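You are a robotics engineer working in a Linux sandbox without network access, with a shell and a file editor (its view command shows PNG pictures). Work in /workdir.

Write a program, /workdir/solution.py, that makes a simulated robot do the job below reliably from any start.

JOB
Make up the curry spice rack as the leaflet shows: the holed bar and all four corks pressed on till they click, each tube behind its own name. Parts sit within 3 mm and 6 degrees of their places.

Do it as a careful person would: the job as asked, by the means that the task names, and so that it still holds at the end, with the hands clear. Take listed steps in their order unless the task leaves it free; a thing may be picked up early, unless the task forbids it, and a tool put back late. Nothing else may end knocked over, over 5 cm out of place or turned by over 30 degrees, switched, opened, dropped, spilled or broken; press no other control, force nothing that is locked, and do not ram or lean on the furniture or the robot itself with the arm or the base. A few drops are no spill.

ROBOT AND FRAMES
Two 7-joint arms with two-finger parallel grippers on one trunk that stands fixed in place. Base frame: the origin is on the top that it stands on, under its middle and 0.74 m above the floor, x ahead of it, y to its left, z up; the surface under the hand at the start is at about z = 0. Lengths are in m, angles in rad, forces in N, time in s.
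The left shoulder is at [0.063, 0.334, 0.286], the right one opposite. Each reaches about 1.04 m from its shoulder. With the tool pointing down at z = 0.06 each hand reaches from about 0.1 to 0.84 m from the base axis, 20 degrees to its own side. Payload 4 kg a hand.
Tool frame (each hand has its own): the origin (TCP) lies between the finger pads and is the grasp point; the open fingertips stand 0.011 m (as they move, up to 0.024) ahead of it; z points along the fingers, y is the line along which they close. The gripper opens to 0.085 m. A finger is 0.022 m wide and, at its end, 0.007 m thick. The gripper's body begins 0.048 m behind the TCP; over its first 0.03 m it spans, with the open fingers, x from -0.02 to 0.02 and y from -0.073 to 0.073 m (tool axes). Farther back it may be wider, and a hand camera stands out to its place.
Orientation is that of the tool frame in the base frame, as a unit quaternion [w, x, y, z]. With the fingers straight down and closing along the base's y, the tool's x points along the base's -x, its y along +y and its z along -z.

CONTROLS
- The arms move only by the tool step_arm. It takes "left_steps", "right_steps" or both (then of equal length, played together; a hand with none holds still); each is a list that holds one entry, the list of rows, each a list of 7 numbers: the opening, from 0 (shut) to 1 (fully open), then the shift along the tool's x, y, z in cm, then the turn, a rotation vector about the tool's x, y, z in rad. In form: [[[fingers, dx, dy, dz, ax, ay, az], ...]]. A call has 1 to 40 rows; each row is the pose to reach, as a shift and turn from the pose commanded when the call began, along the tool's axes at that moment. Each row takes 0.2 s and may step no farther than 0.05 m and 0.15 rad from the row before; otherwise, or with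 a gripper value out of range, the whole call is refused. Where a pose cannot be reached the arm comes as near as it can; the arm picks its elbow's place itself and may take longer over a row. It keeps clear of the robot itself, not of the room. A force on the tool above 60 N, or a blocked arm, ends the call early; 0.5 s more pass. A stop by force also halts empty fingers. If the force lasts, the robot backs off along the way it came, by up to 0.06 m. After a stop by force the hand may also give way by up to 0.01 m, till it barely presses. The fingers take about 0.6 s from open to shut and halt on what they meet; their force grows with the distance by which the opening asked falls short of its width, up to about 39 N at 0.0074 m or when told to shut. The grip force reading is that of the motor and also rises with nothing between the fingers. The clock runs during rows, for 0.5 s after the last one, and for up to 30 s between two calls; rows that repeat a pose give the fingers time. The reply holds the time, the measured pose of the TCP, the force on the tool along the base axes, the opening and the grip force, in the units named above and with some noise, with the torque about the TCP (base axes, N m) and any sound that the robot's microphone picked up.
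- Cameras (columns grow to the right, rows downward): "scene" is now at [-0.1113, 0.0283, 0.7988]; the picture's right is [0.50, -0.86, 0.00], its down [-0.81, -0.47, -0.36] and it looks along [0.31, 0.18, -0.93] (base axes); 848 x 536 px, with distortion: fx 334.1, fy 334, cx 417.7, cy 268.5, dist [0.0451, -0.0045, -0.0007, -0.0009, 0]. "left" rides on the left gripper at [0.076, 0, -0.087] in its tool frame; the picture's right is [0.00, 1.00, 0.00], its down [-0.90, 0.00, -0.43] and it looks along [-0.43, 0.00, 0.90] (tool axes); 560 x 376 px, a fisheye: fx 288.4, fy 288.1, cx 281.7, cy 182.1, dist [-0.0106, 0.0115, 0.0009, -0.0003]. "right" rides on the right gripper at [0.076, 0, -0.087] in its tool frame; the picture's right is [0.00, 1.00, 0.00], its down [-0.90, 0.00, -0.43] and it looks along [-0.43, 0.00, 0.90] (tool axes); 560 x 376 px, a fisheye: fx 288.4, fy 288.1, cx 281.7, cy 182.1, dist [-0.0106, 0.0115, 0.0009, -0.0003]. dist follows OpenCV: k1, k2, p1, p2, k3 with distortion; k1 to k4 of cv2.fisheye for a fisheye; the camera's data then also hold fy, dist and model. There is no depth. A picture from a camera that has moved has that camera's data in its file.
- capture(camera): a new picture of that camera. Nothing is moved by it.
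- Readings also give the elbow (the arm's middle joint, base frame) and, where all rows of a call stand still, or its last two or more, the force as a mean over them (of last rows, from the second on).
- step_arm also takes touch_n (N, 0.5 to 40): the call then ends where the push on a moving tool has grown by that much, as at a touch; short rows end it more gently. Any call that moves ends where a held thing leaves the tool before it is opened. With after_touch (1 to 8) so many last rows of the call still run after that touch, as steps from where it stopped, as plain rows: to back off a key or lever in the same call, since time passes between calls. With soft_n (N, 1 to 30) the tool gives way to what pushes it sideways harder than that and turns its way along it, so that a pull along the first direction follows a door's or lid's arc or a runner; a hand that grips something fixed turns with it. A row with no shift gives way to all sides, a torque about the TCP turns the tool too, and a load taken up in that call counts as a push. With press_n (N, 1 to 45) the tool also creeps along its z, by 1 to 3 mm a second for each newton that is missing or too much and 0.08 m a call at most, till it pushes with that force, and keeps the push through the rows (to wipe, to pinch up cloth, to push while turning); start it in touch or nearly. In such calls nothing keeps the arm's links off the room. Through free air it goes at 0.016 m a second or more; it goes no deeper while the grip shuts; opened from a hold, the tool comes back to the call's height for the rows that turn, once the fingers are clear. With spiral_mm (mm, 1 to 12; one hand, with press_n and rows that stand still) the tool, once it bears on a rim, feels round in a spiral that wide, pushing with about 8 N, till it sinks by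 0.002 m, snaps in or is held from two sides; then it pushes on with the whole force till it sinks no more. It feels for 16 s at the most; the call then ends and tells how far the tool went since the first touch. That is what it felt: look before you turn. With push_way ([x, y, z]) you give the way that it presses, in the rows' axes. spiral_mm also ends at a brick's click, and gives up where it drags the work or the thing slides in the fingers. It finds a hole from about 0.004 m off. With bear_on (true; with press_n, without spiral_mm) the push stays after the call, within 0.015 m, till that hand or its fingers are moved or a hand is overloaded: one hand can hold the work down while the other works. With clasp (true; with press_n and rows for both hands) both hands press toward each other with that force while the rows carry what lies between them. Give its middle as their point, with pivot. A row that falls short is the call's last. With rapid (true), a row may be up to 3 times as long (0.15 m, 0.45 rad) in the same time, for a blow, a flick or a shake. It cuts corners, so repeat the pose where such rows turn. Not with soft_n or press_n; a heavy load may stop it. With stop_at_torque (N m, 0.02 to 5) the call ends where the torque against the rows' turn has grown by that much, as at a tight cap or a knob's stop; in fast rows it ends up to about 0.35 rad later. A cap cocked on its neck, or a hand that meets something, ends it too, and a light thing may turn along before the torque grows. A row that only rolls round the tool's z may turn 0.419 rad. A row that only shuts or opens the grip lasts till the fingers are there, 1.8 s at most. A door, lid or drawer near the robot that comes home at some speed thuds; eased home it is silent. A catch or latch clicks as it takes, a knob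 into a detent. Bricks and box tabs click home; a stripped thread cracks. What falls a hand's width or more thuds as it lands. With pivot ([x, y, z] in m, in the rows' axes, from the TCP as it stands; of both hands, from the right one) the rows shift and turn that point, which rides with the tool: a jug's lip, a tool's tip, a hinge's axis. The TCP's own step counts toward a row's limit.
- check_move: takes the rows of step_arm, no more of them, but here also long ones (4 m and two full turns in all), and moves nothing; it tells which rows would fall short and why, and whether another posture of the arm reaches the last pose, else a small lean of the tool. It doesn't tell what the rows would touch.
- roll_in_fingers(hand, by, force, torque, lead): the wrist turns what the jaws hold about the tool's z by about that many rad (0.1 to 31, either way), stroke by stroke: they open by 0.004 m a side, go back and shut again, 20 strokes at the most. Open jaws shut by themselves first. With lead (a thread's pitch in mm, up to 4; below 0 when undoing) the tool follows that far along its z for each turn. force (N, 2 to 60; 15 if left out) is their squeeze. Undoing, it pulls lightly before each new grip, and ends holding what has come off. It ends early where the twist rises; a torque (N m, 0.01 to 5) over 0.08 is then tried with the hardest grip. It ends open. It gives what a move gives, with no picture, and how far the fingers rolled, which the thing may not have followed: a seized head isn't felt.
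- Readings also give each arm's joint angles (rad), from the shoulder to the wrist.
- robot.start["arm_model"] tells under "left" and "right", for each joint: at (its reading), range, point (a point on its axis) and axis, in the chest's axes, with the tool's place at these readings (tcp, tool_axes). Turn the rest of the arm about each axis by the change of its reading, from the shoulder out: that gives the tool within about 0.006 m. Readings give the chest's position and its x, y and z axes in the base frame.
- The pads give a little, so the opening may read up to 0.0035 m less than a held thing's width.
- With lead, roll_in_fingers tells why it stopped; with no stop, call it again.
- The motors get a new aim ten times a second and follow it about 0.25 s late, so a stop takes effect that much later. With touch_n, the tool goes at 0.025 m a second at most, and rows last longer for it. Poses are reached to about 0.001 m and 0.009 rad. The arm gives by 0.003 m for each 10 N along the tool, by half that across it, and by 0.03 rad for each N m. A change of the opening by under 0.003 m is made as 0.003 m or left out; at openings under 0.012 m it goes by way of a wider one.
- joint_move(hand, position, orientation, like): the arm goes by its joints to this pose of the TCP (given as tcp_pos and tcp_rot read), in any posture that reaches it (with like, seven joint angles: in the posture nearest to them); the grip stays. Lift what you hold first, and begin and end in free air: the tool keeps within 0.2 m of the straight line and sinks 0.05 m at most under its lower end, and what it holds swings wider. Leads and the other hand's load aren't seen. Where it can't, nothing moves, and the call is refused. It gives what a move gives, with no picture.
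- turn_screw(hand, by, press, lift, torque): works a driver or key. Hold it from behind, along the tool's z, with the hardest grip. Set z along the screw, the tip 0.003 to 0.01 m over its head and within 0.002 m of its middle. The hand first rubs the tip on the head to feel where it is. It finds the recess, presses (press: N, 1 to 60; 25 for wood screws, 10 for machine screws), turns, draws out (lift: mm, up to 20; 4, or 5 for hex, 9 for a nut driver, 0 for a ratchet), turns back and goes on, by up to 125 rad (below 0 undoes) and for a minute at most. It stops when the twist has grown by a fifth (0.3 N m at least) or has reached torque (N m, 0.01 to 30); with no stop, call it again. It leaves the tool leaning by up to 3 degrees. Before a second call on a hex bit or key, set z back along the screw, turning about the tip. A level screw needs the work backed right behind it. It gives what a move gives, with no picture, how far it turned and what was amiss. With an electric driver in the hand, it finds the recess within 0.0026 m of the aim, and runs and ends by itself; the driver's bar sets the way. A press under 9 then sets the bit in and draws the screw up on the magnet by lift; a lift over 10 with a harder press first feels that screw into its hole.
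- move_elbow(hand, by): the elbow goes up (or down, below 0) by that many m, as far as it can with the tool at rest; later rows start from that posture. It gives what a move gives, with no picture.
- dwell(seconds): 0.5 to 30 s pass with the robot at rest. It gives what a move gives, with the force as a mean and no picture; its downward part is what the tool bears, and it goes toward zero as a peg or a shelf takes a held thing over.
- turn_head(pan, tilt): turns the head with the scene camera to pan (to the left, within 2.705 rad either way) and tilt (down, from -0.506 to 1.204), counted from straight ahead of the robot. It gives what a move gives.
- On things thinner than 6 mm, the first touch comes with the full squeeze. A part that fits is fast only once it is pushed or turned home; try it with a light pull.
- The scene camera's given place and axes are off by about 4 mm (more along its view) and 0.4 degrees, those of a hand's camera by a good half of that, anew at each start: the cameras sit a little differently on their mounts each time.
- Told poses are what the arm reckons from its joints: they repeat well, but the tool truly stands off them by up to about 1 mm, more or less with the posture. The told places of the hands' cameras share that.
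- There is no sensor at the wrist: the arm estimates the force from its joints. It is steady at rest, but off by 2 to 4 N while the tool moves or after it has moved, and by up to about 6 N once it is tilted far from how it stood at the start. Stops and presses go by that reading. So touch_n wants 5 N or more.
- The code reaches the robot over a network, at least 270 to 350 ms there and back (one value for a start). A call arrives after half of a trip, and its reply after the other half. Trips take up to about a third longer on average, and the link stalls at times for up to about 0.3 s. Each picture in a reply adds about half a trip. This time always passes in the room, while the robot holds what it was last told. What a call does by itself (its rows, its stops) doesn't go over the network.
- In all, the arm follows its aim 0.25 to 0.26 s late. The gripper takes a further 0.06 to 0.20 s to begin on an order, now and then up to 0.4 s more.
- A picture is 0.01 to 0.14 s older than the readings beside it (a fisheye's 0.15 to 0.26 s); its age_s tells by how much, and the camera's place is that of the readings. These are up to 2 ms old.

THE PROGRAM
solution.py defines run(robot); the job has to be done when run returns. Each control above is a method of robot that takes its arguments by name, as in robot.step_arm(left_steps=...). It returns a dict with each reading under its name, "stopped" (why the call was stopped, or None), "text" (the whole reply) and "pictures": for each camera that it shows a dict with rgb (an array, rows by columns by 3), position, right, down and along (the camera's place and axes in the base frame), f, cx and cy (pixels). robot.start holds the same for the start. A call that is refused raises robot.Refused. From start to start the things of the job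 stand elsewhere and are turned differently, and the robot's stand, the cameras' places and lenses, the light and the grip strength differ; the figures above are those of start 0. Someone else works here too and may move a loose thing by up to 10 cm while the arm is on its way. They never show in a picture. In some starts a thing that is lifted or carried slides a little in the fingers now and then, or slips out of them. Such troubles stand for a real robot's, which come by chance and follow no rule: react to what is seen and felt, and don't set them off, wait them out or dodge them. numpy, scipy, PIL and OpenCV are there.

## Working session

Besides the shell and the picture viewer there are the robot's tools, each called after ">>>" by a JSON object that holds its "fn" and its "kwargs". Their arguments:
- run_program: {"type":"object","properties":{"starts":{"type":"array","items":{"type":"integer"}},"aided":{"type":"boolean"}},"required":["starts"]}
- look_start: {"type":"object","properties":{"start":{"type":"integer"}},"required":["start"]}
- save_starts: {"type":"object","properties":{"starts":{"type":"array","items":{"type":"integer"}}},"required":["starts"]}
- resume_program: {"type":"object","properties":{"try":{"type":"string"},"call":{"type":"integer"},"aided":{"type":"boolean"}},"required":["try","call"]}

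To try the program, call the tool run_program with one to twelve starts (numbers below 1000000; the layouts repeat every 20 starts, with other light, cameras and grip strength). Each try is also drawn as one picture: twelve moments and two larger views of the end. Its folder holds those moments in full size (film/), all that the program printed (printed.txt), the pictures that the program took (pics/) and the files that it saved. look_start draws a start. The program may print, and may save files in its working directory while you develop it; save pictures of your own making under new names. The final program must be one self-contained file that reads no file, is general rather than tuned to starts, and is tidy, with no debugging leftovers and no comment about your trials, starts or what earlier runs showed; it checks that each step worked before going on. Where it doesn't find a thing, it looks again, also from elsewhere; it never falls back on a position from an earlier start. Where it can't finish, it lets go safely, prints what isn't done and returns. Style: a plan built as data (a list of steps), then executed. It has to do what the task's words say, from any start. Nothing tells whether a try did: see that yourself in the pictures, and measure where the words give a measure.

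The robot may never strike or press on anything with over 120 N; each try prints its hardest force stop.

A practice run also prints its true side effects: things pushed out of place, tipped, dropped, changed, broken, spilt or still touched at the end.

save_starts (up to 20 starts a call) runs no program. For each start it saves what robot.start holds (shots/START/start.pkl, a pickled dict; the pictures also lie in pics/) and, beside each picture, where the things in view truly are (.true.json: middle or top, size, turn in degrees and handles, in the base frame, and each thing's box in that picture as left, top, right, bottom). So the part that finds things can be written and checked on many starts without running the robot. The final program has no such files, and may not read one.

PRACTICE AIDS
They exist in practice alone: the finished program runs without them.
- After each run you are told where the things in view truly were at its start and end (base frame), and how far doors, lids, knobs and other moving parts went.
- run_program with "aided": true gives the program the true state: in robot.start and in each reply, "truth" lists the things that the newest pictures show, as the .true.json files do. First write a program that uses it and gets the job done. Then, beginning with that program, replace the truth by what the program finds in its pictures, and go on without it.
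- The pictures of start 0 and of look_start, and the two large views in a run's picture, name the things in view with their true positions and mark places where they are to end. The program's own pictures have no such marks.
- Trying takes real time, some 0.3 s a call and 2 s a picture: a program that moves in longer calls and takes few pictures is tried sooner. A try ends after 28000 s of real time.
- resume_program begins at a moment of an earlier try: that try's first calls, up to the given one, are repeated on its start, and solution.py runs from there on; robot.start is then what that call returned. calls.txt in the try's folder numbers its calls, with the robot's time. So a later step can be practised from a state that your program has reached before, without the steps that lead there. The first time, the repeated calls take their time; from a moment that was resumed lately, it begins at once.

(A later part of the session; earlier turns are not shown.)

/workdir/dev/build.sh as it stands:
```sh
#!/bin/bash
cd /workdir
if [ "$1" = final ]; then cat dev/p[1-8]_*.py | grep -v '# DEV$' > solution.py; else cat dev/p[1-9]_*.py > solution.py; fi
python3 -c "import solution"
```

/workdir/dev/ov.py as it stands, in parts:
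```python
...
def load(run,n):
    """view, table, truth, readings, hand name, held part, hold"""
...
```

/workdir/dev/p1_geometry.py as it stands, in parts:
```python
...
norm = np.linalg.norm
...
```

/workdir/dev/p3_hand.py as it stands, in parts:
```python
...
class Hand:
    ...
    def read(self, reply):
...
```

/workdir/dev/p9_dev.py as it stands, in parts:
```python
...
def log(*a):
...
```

>>> {"fn": "run_program", "kwargs": {"starts": [4,7,9,21], "aided": true}}

```text
start 4: the program ran to its end; ended at 751 s after 359 calls; force stops 0; side effects: none; picture: runs/020_start4/film.png
truly, at the start (base frame, m): spice rack middle [0.141, 0.022, 0.04], turned -96.0 degrees; turmeric tube middle [0.262, -0.246, 0.063], turned -123.0 degrees; chilli tube middle [0.319, -0.159, 0.063], turned -123.0 degrees; cumin tube middle [0.234, -0.29, 0.063], turned -123.0 degrees; cardamom tube middle [0.291, -0.203, 0.063], turned -123.0 degrees; holed bar middle [0.252, 0.22, 0.006], turned -85.0 degrees; cork stopper middle [0.045, -0.081, 0.013], turned 53.0 degrees; cork stopper middle [0.056, 0.2, 0.013], turned 98.0 degrees; cork stopper middle [0.345, 0.165, 0.013], turned -116.0 degrees; cork stopper middle [0.282, -0.039, 0.013], turned -30.0 degrees; cumin storage tin middle [0.501, -0.38, 0.06], turned -96.0 degrees; cardamom storage tin middle [0.502, -0.5, 0.06], turned -96.0 degrees; leaflet middle [0.484, 0.004, 0.133], turned -89.0 degrees; filling block middle [0.277, -0.225, 0.015], turned -123.0 degrees; chilli storage tin middle [0.504, 0.38, 0.06], turned -94.0 degrees
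truly, at the end (base frame, m): spice rack middle [0.141, 0.022, 0.04], turned -97.0 degrees; turmeric tube middle [0.148, 0.078, 0.07], turned -97.0 degrees; chilli tube middle [0.143, 0.041, 0.07], turned -96.0 degrees; cumin tube middle [0.139, 0.003, 0.07], turned -97.0 degrees; cardamom tube middle [0.134, -0.034, 0.07], turned -95.0 degrees; holed bar middle [0.141, 0.022, 0.076], turned -97.0 degrees; cork stopper middle [0.134, -0.034, 0.127], turned 44.0 degrees; cork stopper middle [0.139, 0.003, 0.127], turned -44.0 degrees; cork stopper middle [0.143, 0.041, 0.127], turned -47.0 degrees; cork stopper middle [0.148, 0.078, 0.127], turned -36.0 degrees
290 SETBACK things round the cork are no longer as they were
While trying to put a cork on the cardamom tube: things round the cork are no longer as they were.
The rack is made up: the bar and the four corks have clicked.
359 VERDICT OK [0.  0.8 0.6 0.6 0.8 0.6 0.3 0.3 0.6] [0, 1, 0, 2] snaps 5 cpu 51

start 7: the program ran to its end; ended at 790 s after 375 calls; force stops 0; side effects: none; picture: runs/020_start7/film.png
truly, at the start (base frame, m): spice rack middle [0.221, -0.012, 0.04], turned -82.0 degrees; turmeric tube middle [0.212, -0.35, 0.063], turned -117.0 degrees; chilli tube middle [0.259, -0.257, 0.063], turned -117.0 degrees; cumin tube middle [0.189, -0.396, 0.063], turned -117.0 degrees; cardamom tube middle [0.236, -0.303, 0.063], turned -117.0 degrees; holed bar middle [0.356, -0.076, 0.006], turned -62.0 degrees; cork stopper middle [0.041, 0.215, 0.013], turned -2.0 degrees; cork stopper middle [0.189, 0.161, 0.013], turned -132.0 degrees; cork stopper middle [0.29, 0.164, 0.013], turned 32.0 degrees; cork stopper middle [0.128, -0.006, 0.013], turned 171.0 degrees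; leaflet middle [0.577, -0.143, 0.133], turned -93.0 degrees; cumin storage tin middle [0.601, -0.43, 0.06], turned -96.0 degrees; filling block middle [0.224, -0.326, 0.015], turned -117.0 degrees; cardamom storage tin middle [0.602, -0.55, 0.06], turned -96.0 degrees; chilli storage tin middle [0.604, 0.33, 0.06], turned -94.0 degrees
truly, at the end (base frame, m): spice rack middle [0.211, -0.088, 0.04], turned -79.0 degrees; turmeric tube middle [0.2, -0.031, 0.07], turned -80.0 degrees; chilli tube middle [0.207, -0.068, 0.07], turned -80.0 degrees; cumin tube middle [0.214, -0.106, 0.07], turned -79.0 degrees; cardamom tube middle [0.221, -0.144, 0.07], turned -79.0 degrees; holed bar middle [0.211, -0.088, 0.076], turned -79.0 degrees; cork stopper middle [0.214, -0.106, 0.127], turned -125.0 degrees; cork stopper middle [0.207, -0.068, 0.127], turned -136.0 degrees; cork stopper middle [0.2, -0.031, 0.127], turned 42.0 degrees; cork stopper middle [0.221, -0.144, 0.127], turned -103.0 degrees
23 SETBACK the rack is no longer where it was
While trying to calibrate the left camera: the rack is no longer where it was.
79 SETBACK the bar slipped out of the fingers
While trying to put the bar on the posts: the bar slipped out of the fingers.
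82 DROPPED bar [([0.359, -0.07, 0.006], 0)]
The rack is made up: the bar and the four corks have clicked.
375 VERDICT OK [0.  1.2 1.5 1.  1.  1.1 1.4 0.9 0.9] [-1, -1, 0, 0] snaps 5 cpu 57

start 9: the program ran to its end; ended at 601 s after 313 calls; force stops 0; side effects: none; picture: runs/020_start9/film.png
truly, at the start (base frame, m): spice rack middle [0.244, 0.138, 0.04], turned -84.0 degrees; turmeric tube middle [0.222, -0.211, 0.063], turned -106.0 degrees; chilli tube middle [0.252, -0.111, 0.063], turned -106.0 degrees; cumin tube middle [0.208, -0.261, 0.063], turned -106.0 degrees; cardamom tube middle [0.237, -0.161, 0.063], turned -106.0 degrees; holed bar middle [0.345, 0.22, 0.006], turned -99.0 degrees; cork stopper middle [0.088, 0.005, 0.013], turned -65.0 degrees; cork stopper middle [0.328, 0.008, 0.013], turned -99.0 degrees; cork stopper middle [0.176, -0.026, 0.013], turned -171.0 degrees; cork stopper middle [0.106, 0.098, 0.013], turned 111.0 degrees; leaflet middle [0.553, 0.164, 0.133], turned -96.0 degrees; cumin storage tin middle [0.601, -0.28, 0.06], turned -96.0 degrees; cardamom storage tin middle [0.602, -0.4, 0.06], turned -96.0 degrees; filling block middle [0.23, -0.186, 0.015], turned -106.0 degrees; chilli storage tin middle [0.604, 0.48, 0.06], turned -94.0 degrees
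truly, at the end (base frame, m): spice rack middle [0.245, 0.138, 0.04], turned -84.0 degrees; turmeric tube middle [0.239, 0.195, 0.07], turned -84.0 degrees; chilli tube middle [0.243, 0.158, 0.07], turned -84.0 degrees; cumin tube middle [0.247, 0.119, 0.07], turned -85.0 degrees; cardamom tube middle [0.25, 0.081, 0.07], turned -85.0 degrees; holed bar middle [0.245, 0.138, 0.076], turned -84.0 degrees; cork stopper middle [0.25, 0.081, 0.127], turned -150.0 degrees; cork stopper middle [0.243, 0.158, 0.127], turned -108.0 degrees; cork stopper middle [0.239, 0.195, 0.127], turned -165.0 degrees; cork stopper middle [0.247, 0.119, 0.127], turned 102.0 degrees
The rack is made up: the bar and the four corks have clicked.
313 VERDICT OK [0.  0.6 1.2 0.5 1.1 0.3 1.1 0.1 1. ] [0, 0, -1, -1] snaps 5 cpu 40

start 21: the program ran to its end; ended at 618 s after 312 calls; force stops 0; side effects: none; picture: runs/020_start21/film.png
truly, at the start (base frame, m): spice rack middle [0.252, 0.053, 0.04], turned 140.0 degrees; turmeric tube middle [0.359, -0.207, 0.063], turned -100.0 degrees; chilli tube middle [0.377, -0.104, 0.063], turned -100.0 degrees; cumin tube middle [0.35, -0.258, 0.063], turned -100.0 degrees; cardamom tube middle [0.368, -0.156, 0.063], turned -100.0 degrees; holed bar middle [0.406, 0.207, 0.006], turned 91.0 degrees; cork stopper middle [0.174, 0.258, 0.013], turned 113.0 degrees; cork stopper middle [0.287, 0.306, 0.013], turned -124.0 degrees; cork stopper middle [0.294, 0.181, 0.013], turned -157.0 degrees; cork stopper middle [0.314, 0.416, 0.013], turned -157.0 degrees; chilli storage tin middle [0.654, 0.48, 0.06], turned -94.0 degrees; leaflet middle [0.592, 0.051, 0.133], turned -84.0 degrees; filling block middle [0.363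, -0.181, 0.015], turned -100.0 degrees; turmeric storage tin middle [0.663, 0.6, 0.06], turned -85.0 degrees; cumin storage tin middle [0.651, -0.28, 0.06], turned -96.0 degrees
truly, at the end (base frame, m): spice rack middle [0.252, 0.053, 0.04], turned 140.0 degrees; turmeric tube middle [0.296, 0.017, 0.07], turned 140.0 degrees; chilli tube middle [0.267, 0.041, 0.07], turned 140.0 degrees; cumin tube middle [0.238, 0.065, 0.07], turned 140.0 degrees; cardamom tube middle [0.209, 0.09, 0.07], turned 142.0 degrees; holed bar middle [0.252, 0.053, 0.076], turned -40.0 degrees; cork stopper middle [0.209, 0.09, 0.127], turned -120.0 degrees; cork stopper middle [0.238, 0.065, 0.127], turned -118.0 degrees; cork stopper middle [0.296, 0.017, 0.127], turned -168.0 degrees; cork stopper middle [0.267, 0.041, 0.127], turned 132.0 degrees
53 SETBACK things round the bar are no longer as they were
While trying to put the bar on the posts: things round the bar are no longer as they were.
The rack is made up: the bar and the four corks have clicked.
312 VERDICT OK [0.  0.9 0.7 0.8 0.9 0.7 0.5 0.6 0.8] [0, 0, 0, 2] snaps 5 cpu 42
```

View /workdir/runs/020_start21/film.png

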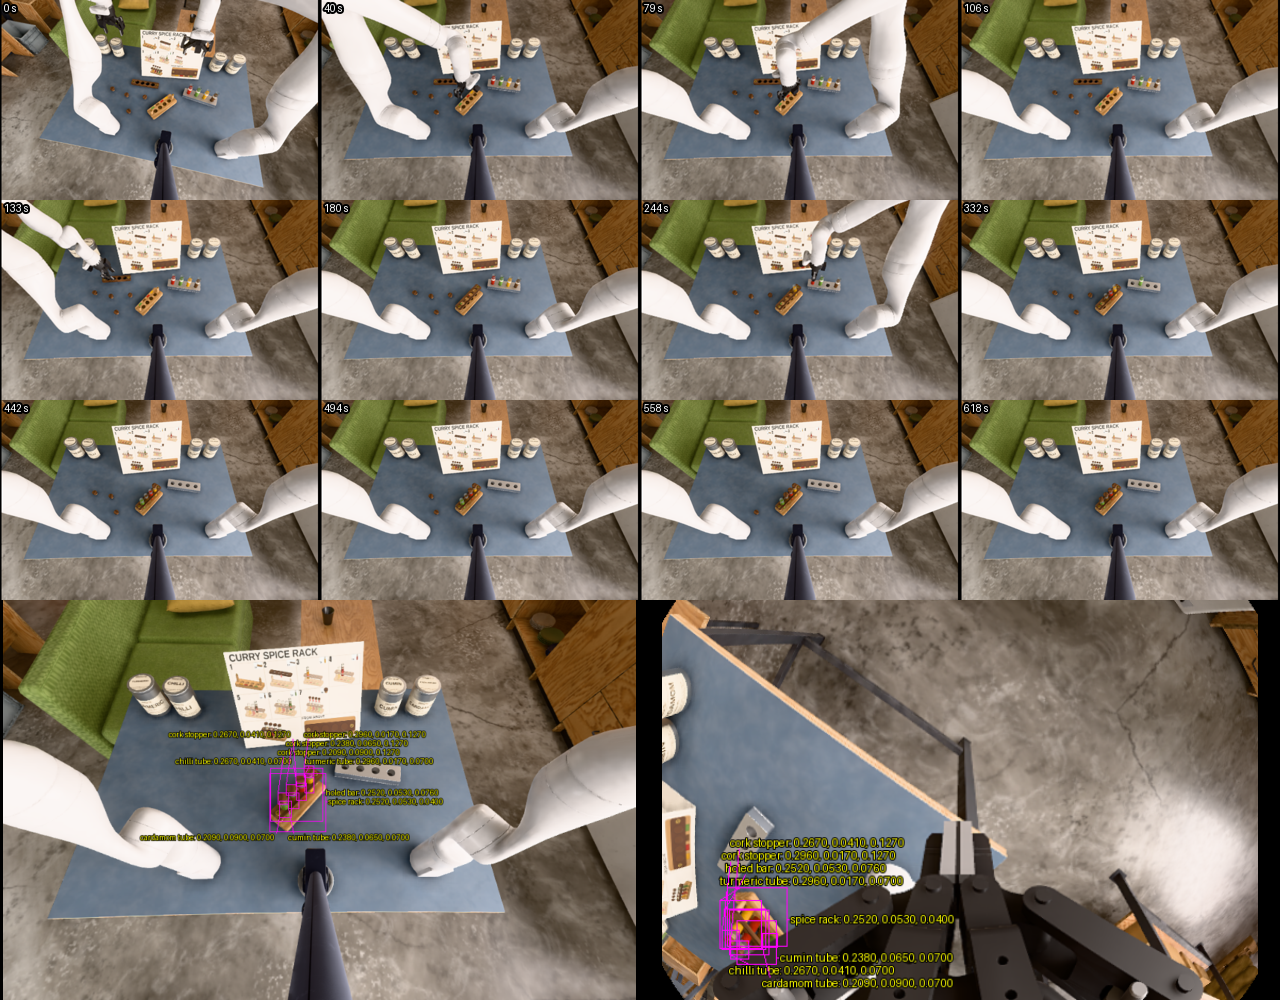

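```bash
cd /workdir; dev/build.sh final; grep -n "log(\|DEV\|Spy\|truth\|open(" solution.py; wc -l solution.py; cp solution.py /tmp/final_v1.py
```

```text
339:    red, green, blue = np.moveaxis(np.log(rgb + 8), -1, 0)
510:            score += min(len(points), 8) * np.log(0.1 + 0.9 * total / len(points))
1888 solution.py
```

>>> {"fn": "run_program", "kwargs": {"starts": [10,11,12,13,14]}}

```text
start 10: the program ran to its end; ended at 632 s after 318 calls; force stops 0; side effects: none; picture: runs/021_start10/film.png
truly, at the start (base frame, m): spice rack middle [0.237, 0.001, 0.04], turned 169.0 degrees; turmeric tube middle [0.238, -0.239, 0.063], turned -123.0 degrees; chilli tube middle [0.294, -0.152, 0.063], turned -123.0 degrees; cumin tube middle [0.21, -0.283, 0.063], turned -123.0 degrees; cardamom tube middle [0.266, -0.195, 0.063], turned -123.0 degrees; holed bar middle [0.317, 0.174, 0.006], turned -86.0 degrees; cork stopper middle [0.408, -0.037, 0.013], turned 112.0 degrees; cork stopper middle [0.253, 0.25, 0.013], turned 17.0 degrees; cork stopper middle [0.174, 0.286, 0.013], turned -178.0 degrees; cork stopper middle [0.181, 0.123, 0.013], turned 80.0 degrees; chilli storage tin middle [0.654, 0.43, 0.06], turned -94.0 degrees; leaflet middle [0.621, -0.028, 0.133], turned -86.0 degrees; filling block middle [0.252, -0.217, 0.015], turned -123.0 degrees; cumin storage tin middle [0.651, -0.33, 0.06], turned -96.0 degrees; turmeric storage tin middle [0.663, 0.55, 0.06], turned -85.0 degrees; cardamom storage tin middle [0.652, -0.45, 0.06], turned -96.0 degrees
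truly, at the end (base frame, m): spice rack middle [0.237, 0.001, 0.04], turned 169.0 degrees; turmeric tube middle [0.294, -0.009, 0.07], turned 169.0 degrees; chilli tube middle [0.256, -0.002, 0.07], turned 167.0 degrees; cumin tube middle [0.218, 0.005, 0.07], turned 170.0 degrees; cardamom tube middle [0.181, 0.012, 0.07], turned 170.0 degrees; holed bar middle [0.237, 0.001, 0.076], turned -11.0 degrees; cork stopper middle [0.294, -0.009, 0.127], turned 101.0 degrees; cork stopper middle [0.218, 0.005, 0.127], turned 22.0 degrees; cork stopper middle [0.181, 0.012, 0.127], turned -9.0 degrees; cork stopper middle [0.256, -0.002, 0.127], turned -155.0 degrees
The rack is made up: the bar and the four corks have clicked.

start 11: the program ran to its end; ended at 583 s after 310 calls; force stops 0; side effects: none; picture: runs/021_start11/film.png
truly, at the start (base frame, m): spice rack middle [0.284, -0.017, 0.04], turned -102.0 degrees; turmeric tube middle [0.403, -0.29, 0.063], turned -55.0 degrees; chilli tube middle [0.343, -0.205, 0.063], turned -55.0 degrees; cumin tube middle [0.433, -0.332, 0.063], turned -55.0 degrees; cardamom tube middle [0.373, -0.247, 0.063], turned -55.0 degrees; holed bar middle [0.369, 0.21, 0.006], turned 12.0 degrees; cork stopper middle [0.208, 0.238, 0.013], turned 91.0 degrees; cork stopper middle [0.383, -0.077, 0.013], turned -143.0 degrees; cork stopper middle [0.104, 0.154, 0.013], turned -36.0 degrees; cork stopper middle [0.476, 0.033, 0.013], turned 4.0 degrees; filling block middle [0.388, -0.268, 0.015], turned -55.0 degrees; leaflet middle [0.625, -0.017, 0.133], turned -89.0 degrees; chilli storage tin middle [0.654, 0.38, 0.06], turned -94.0 degrees; cumin storage tin middle [0.651, -0.38, 0.06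], turned -96.0 degrees
truly, at the end (base frame, m): spice rack middle [0.284, -0.017, 0.04], turned -102.0 degrees; turmeric tube middle [0.297, 0.039, 0.07], turned -103.0 degrees; chilli tube middle [0.288, 0.002, 0.07], turned -102.0 degrees; cumin tube middle [0.28, -0.035, 0.07], turned -102.0 degrees; cardamom tube middle [0.272, -0.072, 0.07], turned -103.0 degrees; holed bar middle [0.284, -0.017, 0.076], turned -102.0 degrees; cork stopper middle [0.28, -0.035, 0.127], turned 63.0 degrees; cork stopper middle [0.288, 0.002, 0.127], turned -95.0 degrees; cork stopper middle [0.272, -0.072, 0.127], turned -64.0 degrees; cork stopper middle [0.297, 0.039, 0.127], turned 22.0 degrees
The rack is made up: the bar and the four corks have clicked.

start 12: the program ran to its end; ended at 620 s after 332 calls; force stops 0; side effects: none; picture: runs/021_start12/film.png
truly, at the start (base frame, m): spice rack middle [0.29, 0.05, 0.04], turned -90.0 degrees; turmeric tube middle [0.419, -0.242, 0.063], turned -117.0 degrees; chilli tube middle [0.466, -0.149, 0.063], turned -117.0 degrees; cumin tube middle [0.396, -0.288, 0.063], turned -117.0 degrees; cardamom tube middle [0.443, -0.195, 0.063], turned -117.0 degrees; holed bar middle [0.377, 0.088, 0.006], turned 91.0 degrees; cork stopper middle [0.459, 0.176, 0.013], turned 116.0 degrees; cork stopper middle [0.211, 0.149, 0.013], turned 91.0 degrees; cork stopper middle [0.462, 0.096, 0.013], turned 43.0 degrees; cork stopper middle [0.322, 0.186, 0.013], turned 5.0 degrees; filling block middle [0.431, -0.219, 0.015], turned -117.0 degrees; leaflet middle [0.643, 0.039, 0.133], turned -89.0 degrees; cumin storage tin middle [0.651, -0.33, 0.06], turned -96.0 degrees; chilli storage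 tin middle [0.654, 0.43, 0.06], turned -94.0 degrees
truly, at the end (base frame, m): spice rack middle [0.29, 0.05, 0.04], turned -90.0 degrees; turmeric tube middle [0.29, 0.108, 0.07], turned -90.0 degrees; chilli tube middle [0.29, 0.069, 0.07], turned -90.0 degrees; cumin tube middle [0.29, 0.032, 0.07], turned -93.0 degrees; cardamom tube middle [0.29, -0.006, 0.07], turned -89.0 degrees; holed bar middle [0.29, 0.05, 0.076], turned 90.0 degrees; cork stopper middle [0.29, 0.069, 0.127], turned 77.0 degrees; cork stopper middle [0.29, 0.032, 0.127], turned 46.0 degrees; cork stopper middle [0.29, 0.108, 0.127], turned 28.0 degrees; cork stopper middle [0.29, -0.006, 0.127], turned 15.0 degrees
The rack is made up: the bar and the four corks have clicked.

start 13: the program ran to its end; ended at 691 s after 359 calls; force stops 0; side effects: none; picture: runs/021_start13/film.png
truly, at the start (base frame, m): spice rack middle [0.27, 0.138, 0.04], turned -90.0 degrees; turmeric tube middle [0.378, -0.213, 0.063], turned -88.0 degrees; chilli tube middle [0.374, -0.109, 0.063], turned -88.0 degrees; cumin tube middle [0.38, -0.265, 0.063], turned -88.0 degrees; cardamom tube middle [0.376, -0.161, 0.063], turned -88.0 degrees; holed bar middle [0.41, 0.165, 0.006], turned 118.0 degrees; cork stopper middle [0.415, -0.011, 0.013], turned -109.0 degrees; cork stopper middle [0.391, 0.339, 0.013], turned 96.0 degrees; cork stopper middle [0.161, 0.183, 0.013], turned -173.0 degrees; cork stopper middle [0.22, 0.318, 0.013], turned 91.0 degrees; leaflet middle [0.633, 0.176, 0.133], turned -88.0 degrees; filling block middle [0.377, -0.187, 0.015], turned -88.0 degrees; cumin storage tin middle [0.651, -0.28, 0.06], turned -96.0 degrees; chilli storage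 tin middle [0.654, 0.48, 0.06], turned -94.0 degrees; cardamom storage tin middle [0.652, -0.4, 0.06], turned -96.0 degrees
truly, at the end (base frame, m): spice rack middle [0.27, 0.138, 0.04], turned -90.0 degrees; turmeric tube middle [0.27, 0.195, 0.07], turned -90.0 degrees; chilli tube middle [0.27, 0.157, 0.07], turned -91.0 degrees; cumin tube middle [0.27, 0.119, 0.07], turned -90.0 degrees; cardamom tube middle [0.27, 0.081, 0.07], turned -90.0 degrees; holed bar middle [0.27, 0.138, 0.076], turned 90.0 degrees; cork stopper middle [0.27, 0.157, 0.127], turned -98.0 degrees; cork stopper middle [0.27, 0.195, 0.127], turned 47.0 degrees; cork stopper middle [0.27, 0.119, 0.127], turned 127.0 degrees; cork stopper middle [0.27, 0.081, 0.127], turned 75.0 degrees
While trying to put the bar on the posts: the bar slipped out of the fingers.
While trying to put a cork on the chilli tube: things round the cork are no longer as they were.
The rack is made up: the bar and the four corks have clicked.

start 14: the program ran to its end; ended at 563 s after 302 calls; force stops 0; side effects: none; picture: runs/021_start14/film.png
truly, at the start (base frame, m): spice rack middle [0.314, 0.035, 0.04], turned -19.0 degrees; turmeric tube middle [0.389, -0.213, 0.063], turned -88.0 degrees; chilli tube middle [0.385, -0.109, 0.063], turned -88.0 degrees; cumin tube middle [0.391, -0.265, 0.063], turned -88.0 degrees; cardamom tube middle [0.387, -0.161, 0.063], turned -88.0 degrees; holed bar middle [0.297, 0.363, 0.006], turned 157.0 degrees; cork stopper middle [0.398, 0.176, 0.013], turned 173.0 degrees; cork stopper middle [0.107, 0.146, 0.013], turned 135.0 degrees; cork stopper middle [0.261, 0.202, 0.013], turned -140.0 degrees; cork stopper middle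 [0.48, 0.227, 0.013], turned 27.0 degrees; leaflet middle [0.632, 0.094, 0.133], turned -93.0 degrees; chilli storage tin middle [0.654, 0.48, 0.06], turned -94.0 degrees; filling block middle [0.388, -0.187, 0.015], turned -88.0 degrees; cumin storage tin middle [0.651, -0.28, 0.06], turned -96.0 degrees; turmeric storage tin middle [0.663, 0.6, 0.06], turned -85.0 degrees; cardamom storage tin middle [0.652, -0.4, 0.06], turned -96.0 degrees
truly, at the end (base frame, m): spice rack middle [0.314, 0.035, 0.04], turned -19.0 degrees; turmeric tube middle [0.26, 0.053, 0.07], turned -19.0 degrees; chilli tube middle [0.296, 0.042, 0.07], turned -19.0 degrees; cumin tube middle [0.331, 0.029, 0.07], turned -19.0 degrees; cardamom tube middle [0.368, 0.017, 0.07], turned -18.0 degrees; holed bar middle [0.314, 0.035, 0.076], turned 161.0 degrees; cork stopper middle [0.26, 0.053, 0.127], turned 153.0 degrees; cork stopper middle [0.368, 0.017, 0.127], turned -79.0 degrees; cork stopper middle [0.331, 0.029, 0.127], turned -159.0 degrees; cork stopper middle [0.296, 0.042, 0.127], turned -22.0 degrees
The rack is made up: the bar and the four corks have clicked.
```

```bash
cd /workdir; ls runs/021_start13 runs/021_start13/film; ls runs/021_start13/pics | tail -4; cat > dev/judge.py <<'E'
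import numpy as np
H=(-.057,-.019,.019,.057)
def judge(name,rack,tubes,bar,corks):
    x,y,a=rack;d=np.array([np.cos(np.radians(a)),np.sin(np.radians(a))]);P=[np.array([x,y])+h*d for h in H]
    te=[np.linalg.norm(np.array(t[:2])-p)*1e3 for t,p in zip(tubes,P)]
    ce=[min(np.linalg.norm(np.array(c)-p) for c in corks)*1e3 for p in P]
    print(name,'tube mm',np.round(te,1),'deg',[(t[2]-a+180)%360-180 for t in tubes],'cork mm',np.round(ce,1),'bar',round(np.hypot(bar[0]-x,bar[1]-y)*1e3,1),(bar[2]-a+90)%180-90)
E
python3 - <<'E'
import sys; sys.path.append('/workdir/dev')
from judge import judge
judge(10,(.237,.001,169),[(.294,-.009,169),(.256,-.002,167),(.218,.005,170),(.181,.012,170)],(.237,.001,-11),[(.294,-.009),(.218,.005),(.181,.012),(.256,-.002)])
judge(11,(.284,-.017,-102),[(.297,.039,-103),(.288,.002,-102),(.28,-.035,-102),(.272,-.072,-103)],(.284,-.017,-102),[(.28,-.035),(.288,.002),(.272,-.072),(.297,.039)])
judge(12,(.29,.05,-90),[(.29,.108,-90),(.29,.069,-90),(.29,.032,-93),(.29,-.006,-89)],(.29,.05,90),[(.29,.069),(.29,.032),(.29,.108),(.29,-.006)])
judge(13,(.27,.138,-90),[(.27,.195,-90),(.27,.157,-91),(.27,.119,-90),(.27,.081,-90)],(.27,.138,90),[(.27,.157),(.27,.195),(.27,.119),(.27,.081)])
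judge(14,(.314,.035,-19),[(.26,.053,-19),(.296,.042,-19),(.331,.029,-19),(.368,.017,-18)],(.314,.035,161),[(.26,.053),(.368,.017),(.331,.029),(.296,.042)])
E
```

```text
runs/021_start13:
calls.txt
film
film.png
pics
printed.txt
solution.py

runs/021_start13/film:
00_0s.png
01_35s.png
02_69s.png
03_103s.png
04_140s.png
05_201s.png
06_244s.png
07_331s.png
08_439s.png
09_515s.png
10_600s.png
11_691s.png
386_right.json
386_right.png
389_right.json
389_right.png
10 tube mm [1.4 0.7 0.5 0.1] deg [0, -2, 1, 1] cork mm [1.4 0.7 0.5 0.1] bar 0.0 0
11 tube mm [1.2 0.4 0.6 0.8] deg [-1, 0, 0, -1] cork mm [1.2 0.4 0.6 0.8] bar 0.0 0
12 tube mm [1. 0. 1. 1.] deg [0, 0, -3, 1] cork mm [1. 0. 1. 1.] bar 0.0 0
13 tube mm [0. 0. 0. 0.] deg [0, -1, 0, 0] cork mm [0. 0. 0. 0.] bar 0.0 0
14 tube mm [0.6 0.8 1.  0.6] deg [0, 0, 0, 1] cork mm [0.6 0.8 1.  0.6] bar 0.0 0
```

View /workdir/runs/021_start13/film.png

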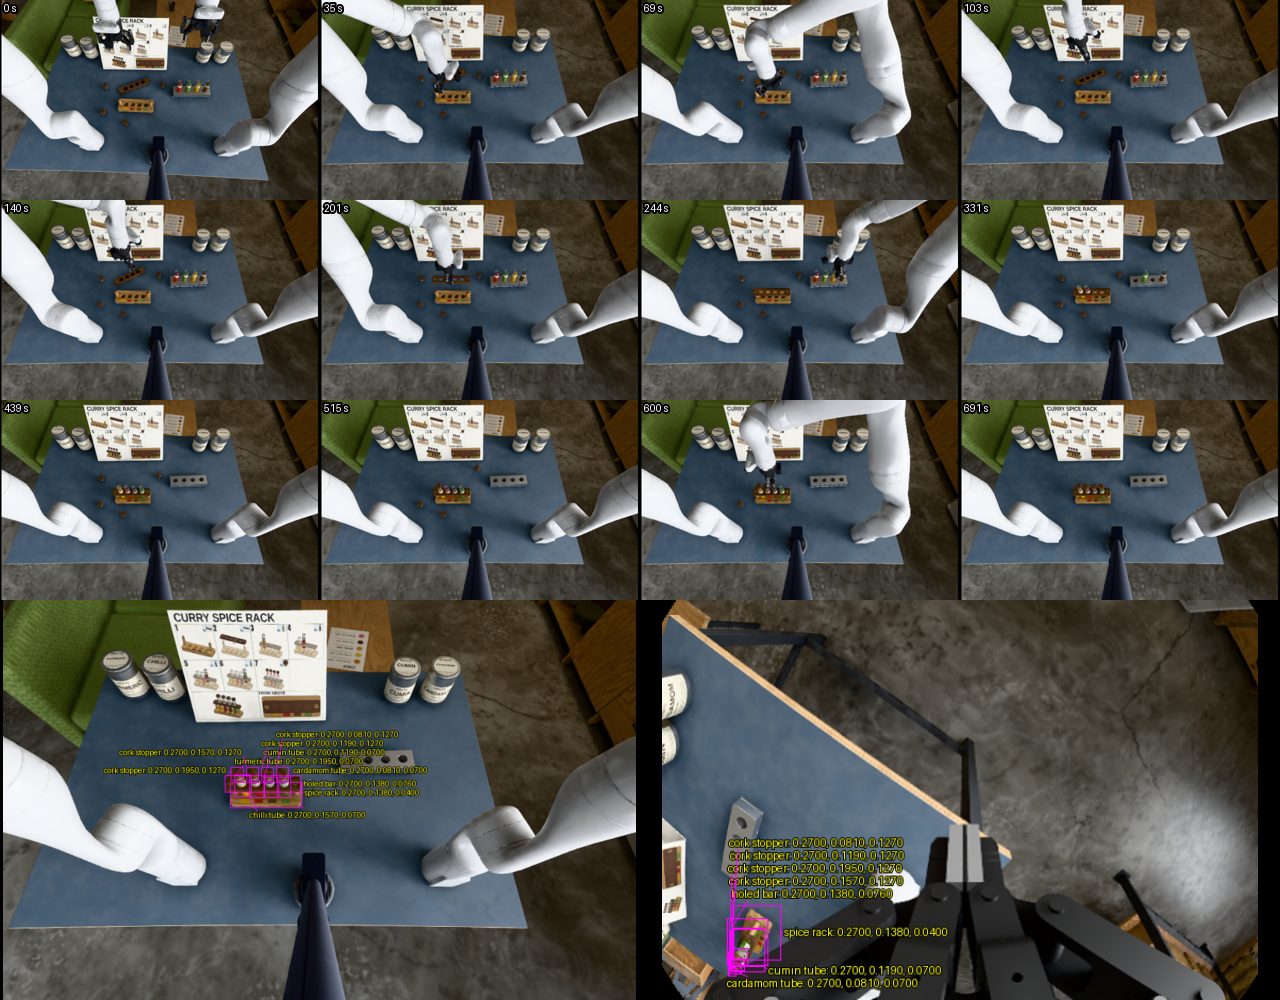

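>>> {"fn": "run_program", "kwargs": {"starts": [15,16,17,18,19]}}

```text
start 15: the program ran to its end; ended at 581 s after 312 calls; force stops 0; side effects: none; picture: runs/022_start15/film.png
truly, at the start (base frame, m): spice rack middle [0.287, 0.129, 0.04], turned -119.0 degrees; turmeric tube middle [0.387, -0.155, 0.063], turned -126.0 degrees; chilli tube middle [0.448, -0.07, 0.063], turned -126.0 degrees; cumin tube middle [0.357, -0.197, 0.063], turned -126.0 degrees; cardamom tube middle [0.418, -0.113, 0.063], turned -126.0 degrees; holed bar middle [0.35, 0.35, 0.006], turned -119.0 degrees; cork stopper middle [0.483, 0.227, 0.013], turned -110.0 degrees; cork stopper middle [0.235, 0.354, 0.013], turned 156.0 degrees; cork stopper middle [0.159, 0.136, 0.013], turned -51.0 degrees; cork stopper middle [0.485, 0.157, 0.013], turned -37.0 degrees; leaflet middle [0.639, 0.137, 0.133], turned -89.0 degrees; chilli storage tin middle [0.654, 0.53, 0.06], turned -94.0 degrees; filling block middle [0.403, -0.134, 0.015], turned -126.0 degrees; turmeric storage tin middle [0.663, 0.65, 0.06], turned -85.0 degrees; cumin storage tin middle [0.651, -0.23, 0.06], turned -96.0 degrees
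truly, at the end (base frame, m): spice rack middle [0.287, 0.129, 0.04], turned -119.0 degrees; turmeric tube middle [0.315, 0.179, 0.07], turned -119.0 degrees; chilli tube middle [0.297, 0.146, 0.07], turned -119.0 degrees; cumin tube middle [0.278, 0.112, 0.07], turned -120.0 degrees; cardamom tube middle [0.259, 0.08, 0.07], turned -124.0 degrees; holed bar middle [0.287, 0.129, 0.076], turned -119.0 degrees; cork stopper middle [0.297, 0.146, 0.127], turned -139.0 degrees; cork stopper middle [0.259, 0.08, 0.127], turned 142.0 degrees; cork stopper middle [0.278, 0.112, 0.127], turned -65.0 degrees; cork stopper middle [0.315, 0.179, 0.127], turned -50.0 degrees
The rack is made up: the bar and the four corks have clicked.

start 16: the program ran to its end; ended at 610 s after 319 calls; force stops 0; side effects: none; picture: runs/022_start16/film.png
truly, at the start (base frame, m): spice rack middle [0.29, -0.05, 0.04], turned -90.0 degrees; turmeric tube middle [0.416, -0.303, 0.063], turned -121.0 degrees; chilli tube middle [0.47, -0.215, 0.063], turned -121.0 degrees; cumin tube middle [0.388, -0.348, 0.063], turned -121.0 degrees; cardamom tube middle [0.443, -0.259, 0.063], turned -121.0 degrees; holed bar middle [0.435, 0.179, 0.006], turned -70.0 degrees; cork stopper middle [0.183, -0.048, 0.013], turned 63.0 degrees; cork stopper middle [0.257, 0.151, 0.013], turned 88.0 degrees; cork stopper middle [0.407, -0.016, 0.013], turned 44.0 degrees; cork stopper middle [0.233, 0.272, 0.013], turned -43.0 degrees; cumin storage tin middle [0.651, -0.43, 0.06], turned -96.0 degrees; filling block middle [0.429, -0.281, 0.015], turned -121.0 degrees; leaflet middle [0.644, -0.134, 0.133], turned -89.0 degrees; cardamom storage tin middle [0.652, -0.55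, 0.06], turned -96.0 degrees; chilli storage tin middle [0.654, 0.33, 0.06], turned -94.0 degrees
truly, at the end (base frame, m): spice rack middle [0.315, 0.005, 0.04], turned -89.0 degrees; turmeric tube middle [0.314, 0.062, 0.07], turned -89.0 degrees; chilli tube middle [0.315, 0.024, 0.07], turned -89.0 degrees; cumin tube middle [0.315, -0.013, 0.07], turned -89.0 degrees; cardamom tube middle [0.316, -0.052, 0.07], turned -88.0 degrees; holed bar middle [0.315, 0.005, 0.076], turned -89.0 degrees; cork stopper middle [0.314, 0.062, 0.127], turned 64.0 degrees; cork stopper middle [0.315, 0.024, 0.127], turned 75.0 degrees; cork stopper middle [0.315, -0.013, 0.127], turned -30.0 degrees; cork stopper middle [0.316, -0.052, 0.127], turned -56.0 degrees
While trying to calibrate the left camera: the rack is no longer where it was.
The rack is made up: the bar and the four corks have clicked.

start 17: the program ran to its end; ended at 642 s after 324 calls; force stops 0; side effects: none; picture: runs/022_start17/film.png
truly, at the start (base frame, m): spice rack middle [0.357, -0.031, 0.04], turned -176.0 degrees; turmeric tube middle [0.199, -0.223, 0.063], turned -122.0 degrees; chilli tube middle [0.254, -0.135, 0.063], turned -122.0 degrees; cumin tube middle [0.171, -0.267, 0.063], turned -122.0 degrees; cardamom tube middle [0.227, -0.179, 0.063], turned -122.0 degrees; holed bar middle [0.427, 0.23, 0.006], turned -95.0 degrees; cork stopper middle [0.346, 0.141, 0.013], turned 75.0 degrees; cork stopper middle [0.4, 0.082, 0.013], turned -96.0 degrees; cork stopper middle [0.14, 0.165, 0.013], turned 69.0 degrees; cork stopper middle [0.313, 0.059, 0.013], turned -105.0 degrees; leaflet middle [0.619, 0.072, 0.133], turned -90.0 degrees;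 filling block middle [0.213, -0.201, 0.015], turned -122.0 degrees; cumin storage tin middle [0.651, -0.33, 0.06], turned -96.0 degrees; cardamom storage tin middle [0.652, -0.45, 0.06], turned -96.0 degrees
truly, at the end (base frame, m): spice rack middle [0.357, -0.031, 0.04], turned -176.0 degrees; turmeric tube middle [0.414, -0.027, 0.07], turned -178.0 degrees; chilli tube middle [0.377, -0.03, 0.07], turned -176.0 degrees; cumin tube middle [0.339, -0.033, 0.07], turned -180.0 degrees; cardamom tube middle [0.301, -0.035, 0.07], turned -176.0 degrees; holed bar middle [0.357, -0.031, 0.076], turned 4.0 degrees; cork stopper middle [0.377, -0.03, 0.127], turned 64.0 degrees; cork stopper middle [0.414, -0.027, 0.127], turned -137.0 degrees; cork stopper middle [0.301, -0.035, 0.127], turned 28.0 degrees; cork stopper middle [0.339, -0.033, 0.127], turned -131.0 degrees
While trying to put a cork on the cumin tube: things round the cork are no longer as they were.
The rack is made up: the bar and the four corks have clicked.

start 18: the program ran to its end; ended at 615 s after 311 calls; force stops 0; side effects: none; picture: runs/022_start18/film.png
truly, at the start (base frame, m): spice rack middle [0.224, 0.045, 0.04], turned -157.0 degrees; turmeric tube middle [0.257, -0.224, 0.063], turned -81.0 degrees; chilli tube middle [0.241, -0.121, 0.063], turned -81.0 degrees; cumin tube middle [0.265, -0.276, 0.063], turned -81.0 degrees; cardamom tube middle [0.249, -0.173, 0.063], turned -81.0 degrees; holed bar middle [0.358, 0.262, 0.006], turned -92.0 degrees; cork stopper middle [0.23, 0.213, 0.013], turned -167.0 degrees; cork stopper middle [0.298, 0.296, 0.013], turned -105.0 degrees; cork stopper middle [0.444, -0.007, 0.013], turned -173.0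 degrees; cork stopper middle [0.441, 0.185, 0.013], turned 65.0 degrees; cumin storage tin middle [0.651, -0.38, 0.06], turned -96.0 degrees; leaflet middle [0.619, 0.048, 0.133], turned -91.0 degrees; filling block middle [0.253, -0.199, 0.015], turned -81.0 degrees; cardamom storage tin middle [0.652, -0.5, 0.06], turned -96.0 degrees; chilli storage tin middle [0.654, 0.38, 0.06], turned -94.0 degrees
truly, at the end (base frame, m): spice rack middle [0.223, 0.045, 0.04], turned -157.0 degrees; turmeric tube middle [0.275, 0.067, 0.07], turned -157.0 degrees; chilli tube middle [0.24, 0.052, 0.07], turned -157.0 degrees; cumin tube middle [0.205, 0.037, 0.07], turned -156.0 degrees; cardamom tube middle [0.17, 0.023, 0.07], turned -157.0 degrees; holed bar middle [0.223, 0.045, 0.076], turned -157.0 degrees; cork stopper middle [0.205, 0.037, 0.127], turned -175.0 degrees; cork stopper middle [0.17, 0.023, 0.127], turned -113.0 degrees; cork stopper middle [0.275, 0.067, 0.127], turned -150.0 degrees; cork stopper middle [0.24, 0.052, 0.127], turned 28.0 degrees
The rack is made up: the bar and the four corks have clicked.

start 19: the program ran to its end; ended at 590 s after 303 calls; force stops 0; side effects: none; picture: runs/022_start19/film.png
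truly, at the start (base frame, m): spice rack middle [0.295, 0.017, 0.04], turned 88.0 degrees; turmeric tube middle [0.446, -0.265, 0.063], turned -79.0 degrees; chilli tube middle [0.427, -0.163, 0.063], turned -79.0 degrees; cumin tube middle [0.456, -0.316, 0.063], turned -79.0 degrees; cardamom tube middle [0.437, -0.214, 0.063], turned -79.0 degrees; holed bar middle [0.303, 0.29, 0.006], turned -116.0 degrees; cork stopper middle [0.216, 0.073, 0.013], turned 27.0 degrees; cork stopper middle [0.45, -0.064, 0.013], turned 144.0 degrees; cork stopper middle [0.432, 0.276, 0.013], turned -142.0 degrees; cork stopper middle [0.45, 0.069, 0.013], turned 68.0 degrees; filling block middle [0.442, -0.24, 0.015], turned -79.0 degrees; cumin storage tin middle [0.651, -0.38, 0.06], turned -96.0 degrees; leaflet middle [0.629, -0.014, 0.133], turned -87.0 degrees; cardamom storage tin middle [0.652, -0.5, 0.06], turned -96.0 degrees; chilli storage tin middle [0.654, 0.38, 0.06], turned -94.0 degrees
truly, at the end (base frame, m): spice rack middle [0.295, 0.018, 0.04], turned 88.0 degrees; turmeric tube middle [0.293, -0.038, 0.07], turned 88.0 degrees; chilli tube middle [0.294, -0.001, 0.07], turned 88.0 degrees; cumin tube middle [0.296, 0.037, 0.07], turned 87.0 degrees; cardamom tube middle [0.296, 0.076, 0.07], turned 89.0 degrees; holed bar middle [0.295, 0.018, 0.076], turned -92.0 degrees; cork stopper middle [0.296, 0.076, 0.127], turned -50.0 degrees; cork stopper middle [0.294, -0.001, 0.127], turned 172.0 degrees; cork stopper middle [0.296, 0.037, 0.127], turned 170.0 degrees; cork stopper middle [0.293, -0.038, 0.127], turned 36.0 degrees
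The rack is made up: the bar and the four corks have clicked.
```

```bash
cd /workdir; python3 - <<'E'
import sys; sys.path.append('/workdir/dev')
from judge import judge
judge(15,(.287,.129,-119),[(.315,.179,-119),(.297,.146,-119),(.278,.112,-120),(.259,.08,-124)],(.287,.129,-119),[(.297,.146),(.259,.08),(.278,.112),(.315,.179)])
judge(16,(.315,.005,-89),[(.314,.062,-89),(.315,.024,-89),(.315,-.013,-89),(.316,-.052,-88)],(.315,.005,-89),[(.314,.062),(.315,.024),(.315,-.013),(.316,-.052)])
judge(17,(.357,-.031,-176),[(.414,-.027,-178),(.377,-.03,-176),(.339,-.033,-180),(.301,-.035,-176)],(.357,-.031,4),[(.377,-.03),(.414,-.027),(.301,-.035),(.339,-.033)])
judge(18,(.223,.045,-157),[(.275,.067,-157),(.24,.052,-157),(.205,.037,-156),(.17,.023,-157)],(.223,.045,-157),[(.205,.037),(.17,.023),(.275,.067),(.24,.052)])
judge(19,(.295,.018,88),[(.293,-.038,88),(.294,-.001,88),(.296,.037,87),(.296,.076,89)],(.295,.018,-92),[(.296,.076),(.294,-.001),(.296,.037),(.293,-.038)])
E
cat > /tmp/y1.py <<'E'
import sys,glob,pickle,re,numpy as np
for r in sorted(glob.glob('/workdir/runs/'+sys.argv[1])):
    try: L=open(r+'/log.txt').read()
    except: continue
    steps=[(int(m[1]),m[2]) for m in re.finditer(r'\[(\d+) .*STEP (.*)',L)]
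    last={};out=[]
    for f in sorted(glob.glob(r+'/cap*.pkl'),key=lambda f:int(f.split('cap')[-1][:-4])):
        n=int(f.split('cap')[-1][:-4]);T=pickle.load(open(f,'rb'))[1].get('truth') or []
        rk=[t for t in T if 'rack' in t['name']]
        if not rk: continue
        for t in T:
            if 'tube' in t['name'] and abs(t['centre'][2]-.07)<.002:
                y=round((t['yaw']-rk[0]['yaw']+180)%360-180)
                if y!=last.get(t['name'],0) and (abs(y-last.get(t['name'],0))>1 or abs(y)>1):
                    out.append(f"{t['name'][:4]} {last.get(t['name'],'')}>{y} @{n} {[s for k,s in steps if k<n][-1][:22]};")
                last[t['name']]=y
    print(r[-11:],list(last.values()),*out)
E
python3 /tmp/y1.py '0[12][07]_*'; python3 /tmp/y1.py '019_*'
```

```text
15 tube mm [0.4 0.9 0.4 0.9] deg [0, 0, -1, -5] cork mm [0.4 0.9 0.4 0.9] bar 0.0 0
16 tube mm [0.  0.3 1.1 0. ] deg [0, 0, 0, 1] cork mm [0.  0.3 1.1 0. ] bar 0.0 0
17 tube mm [0.1 1.1 1.2 0.9] deg [-2, 0, -4, 0] cork mm [0.1 1.1 1.2 0.9] bar 0.0 0
18 tube mm [0.5 0.6 0.8 0.6] deg [0, 0, 1, 0] cork mm [0.5 0.6 0.8 0.6] bar 0.0 0
19 tube mm [1.  0.3 0.3 1.4] deg [0, 0, -1, 1] cork mm [1.  0.3 0.3 1.4] bar 0.0 0
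/010_start1 [6, 0, 0, 9] turm >6 @96 put the turmeric tube ; card >8 @162 put the cardamom tube ; turm 6>5 @184 put a cork on the turm; turm 5>6 @195 put a cork on the chil; card 8>9 @299 take the hands clear;
/010_start4 [0, -1, 1, -6] card -1>-6 @302 press a cork on the ca;
/010_start9 [-6, -5, -1, -1] turm >-6 @96 put the turmeric tube ; chil >-5 @119 put the chilli tube be;
/017_start0 [0, 1, -1, 0] cumi >-179 @156 put the cumin tube beh; cumi -179>-122 @166 turn the cumin label t; cumi -122>-77 @173 turn the cumin label t; cumi -77>-31 @180 turn the cumin label t; cumi -31>-1 @187 turn the cumin label t;
/017_start1 [0, -3, -2, 0] chil >5 @122 put the chilli tube be; chil 5>-3 @132 turn the chilli label ; cumi >9 @154 put the cumin tube beh; cumi 9>-2 @164 turn the cumin label t;
017_start25 [0, 0, 1, 0] turm >9 @97 put the turmeric tube ; turm 9>0 @107 turn the turmeric labe; cumi >6 @156 put the cumin tube beh; cumi 6>0 @166 turn the cumin label t;
017_start26 [1, 0, 0, 0]
017_start27 [1, 0, 0, 0]
/017_start8 [1, -2, 0, -2] chil >8 @122 put the chilli tube be; chil 8>-2 @132 turn the chilli label ; card 1>-2 @189 turn the cardamom labe;
020_start21 [0, 0, 0, 2] card 0>2 @301 put a cork on the card;
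/020_start4 [0, 1, 0, 2] card 0>2 @359 take the hands clear;
/020_start7 [-1, -1, 0, 0]
/020_start9 [0, 0, -1, -1] card >5 @176 put the cardamom tube ; card 5>-1 @186 turn the cardamom labe;
/019_start2 [0, 0, 0, 0] chil >79 @161 put the chilli tube be; chil 79>60 @171 turn the chilli label ; chil 60>40 @178 turn the chilli label ; chil 40>-1 @185 turn the chilli label ;
019_start20 [2, 0, -2, -3] cumi >-180 @156 put the cumin tube beh; cumi -180>123 @166 turn the cumin label t; cumi 123>86 @173 turn the cumin label t; cumi 86>42 @180 turn the cumin label t; cumi 42>-1 @187 turn the cumin label t; card 0>-3 @221 turn the cardamom labe; turm 1>2 @272 put a cork on the chil; cumi -1>-2 @401 put a cork on the card;
019_start23 [0, -2, 1, 1] chil >142 @203 put the chilli tube be; chil 142>84 @213 turn the chilli label ; chil 84>28 @220 turn the chilli label ; chil 28>-2 @227 turn the chilli label ; card >-7 @275 put the cardamom tube ; card -7>0 @285 turn the cardamom labe;
019_start24 [-2, 0, 0, 0] turm 0>-2 @204 put a cork on the turm;
019_start25 [0, 0, -2, 0] chil >-157 @152 put the chilli tube be; chil -157>-99 @162 turn the chilli label ; chil -99>-52 @169 turn the chilli label ; chil -52>-5 @176 turn the chilli label ; chil -5>1 @183 turn the chilli label ; cumi >7 @206 put the cumin tube beh; cumi 7>-1 @216 turn the cumin label t; cumi -1>-2 @1139 put a cork on the card;
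019_start28 [0, -3, 0, -1] chil >-6 @121 put the chilli tube be; chil -6>-3 @131 turn the chilli label ; card >-9 @178 put the cardamom tube ; card -9>-1 @188 turn the cardamom labe;
/019_start7 [0, 60, 0, 0] chil >90 @203 put the chilli tube be; chil 90>60 @213 turn the chilli label ; card >8 @263 put the cardamom tube ; card 8>0 @273 turn the cardamom labe;
/019_start9 [0, -1, 0, 0] chil >8 @123 put the chilli tube be; chil 8>-1 @133 turn the chilli label ;
```

```bash
cd /workdir; grep -n "capture" runs/022_start15/calls.txt | sed -n 30,55p | cut -c1-120; sed -n 165,200p runs/022_start15/calls.txt | cut -c1-200; ls runs/022_start15/pics | grep png | tr '\n' ' '
```

```text
105:105 209.2 s capture
107:107 210.9 s capture
114:114 222.6 s capture
116:116 225.0 s capture
121:121 237.9 s capture
124:124 240.4 s capture
127:127 250.0 s capture
130:130 257.1 s capture
132:132 258.8 s capture
139:139 270.7 s capture
141:141 273.1 s capture
146:146 285.9 s capture
149:149 288.3 s capture
152:152 297.7 s capture
155:155 305.4 s capture
157:157 307.1 s capture
164:164 318.2 s capture
166:166 320.5 s capture
171:171 333.6 s capture
174:174 336.0 s capture
181:181 346.2 s capture
184:184 355.1 s capture
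187:187 366.2 s capture
189:189 368.5 s capture
196:196 379.2 s capture
198:198 380.9 s capture
165 320.2 s step_arm
166 320.5 s capture
167 322.9 s step_arm
168 330.5 s step_arm
169 331.9 s step_arm
170 333.3 s step_arm
171 333.6 s capture
172 334.7 s check_move
173 335.7 s step_arm
174 336.0 s capture
175 337.3 s step_arm
176 340.5 s step_arm
177 341.9 s step_arm
178 342.9 s step_arm
179 344.1 s step_arm
180 345.9 s step_arm
181 346.2 s capture
182 346.8 s check_move
183 354.8 s step_arm
184 355.1 s capture
185 358.5 s check_move
186 365.9 s step_arm
187 366.2 s capture
188 368.2 s step_arm
189 368.5 s capture
190 369.7 s step_arm
191 372.7 s step_arm
192 374.6 s step_arm
193 376.2 s step_arm
194 376.6 s check_move
195 378.9 s step_arm
196 379.2 s capture
197 380.6 s step_arm
198 380.9 s capture
199 382.9 s step_arm
200 386.6 s step_arm
000_left.png 000_right.png 000_scene.png 008_scene.png 009_scene.png 013_left.png 016_left.png 020_left.png 023_left.png 027_left.png 032_scene.png 036_right.png 039_right.png 043_right.png 046_right.png 050_right.png 056_scene.png 057_scene.png 061_left.png 063_left.png 072_left.png 074_left.png 080_left.png 083_left.png 093_scene.png 097_right.png 099_right.png 107_right.png 109_right.png 115_right.png 118_right.png 122_scene.png 125_right.png 127_right.png 135_right.png 138_right.png 144_right.png 147_right.png 150_scene.png 153_right.png 155_right.png 163_right.png 165_right.png 171_right.png 174_right.png 177_scene.png 180_right.png 182_right.png 190_right.png 192_right.png 198_right.png 201_right.png 208_right.png 212_scene.png 215_left.png 217_left.png 225_left.png 227_left.png 232_left.png 235_left.png 245_scene.png 248_left.png 250_left.png 258_left.png 260_left.png 265_left.png 268_left.png 278_scene.png 281_right.png 283_right.png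 290_right.png 293_right.png 298_right.png 301_right.png 314_scene.png 318_right.png 320_right.png 327_right.png 330_right.png 335_right.png 338_right.png 
```

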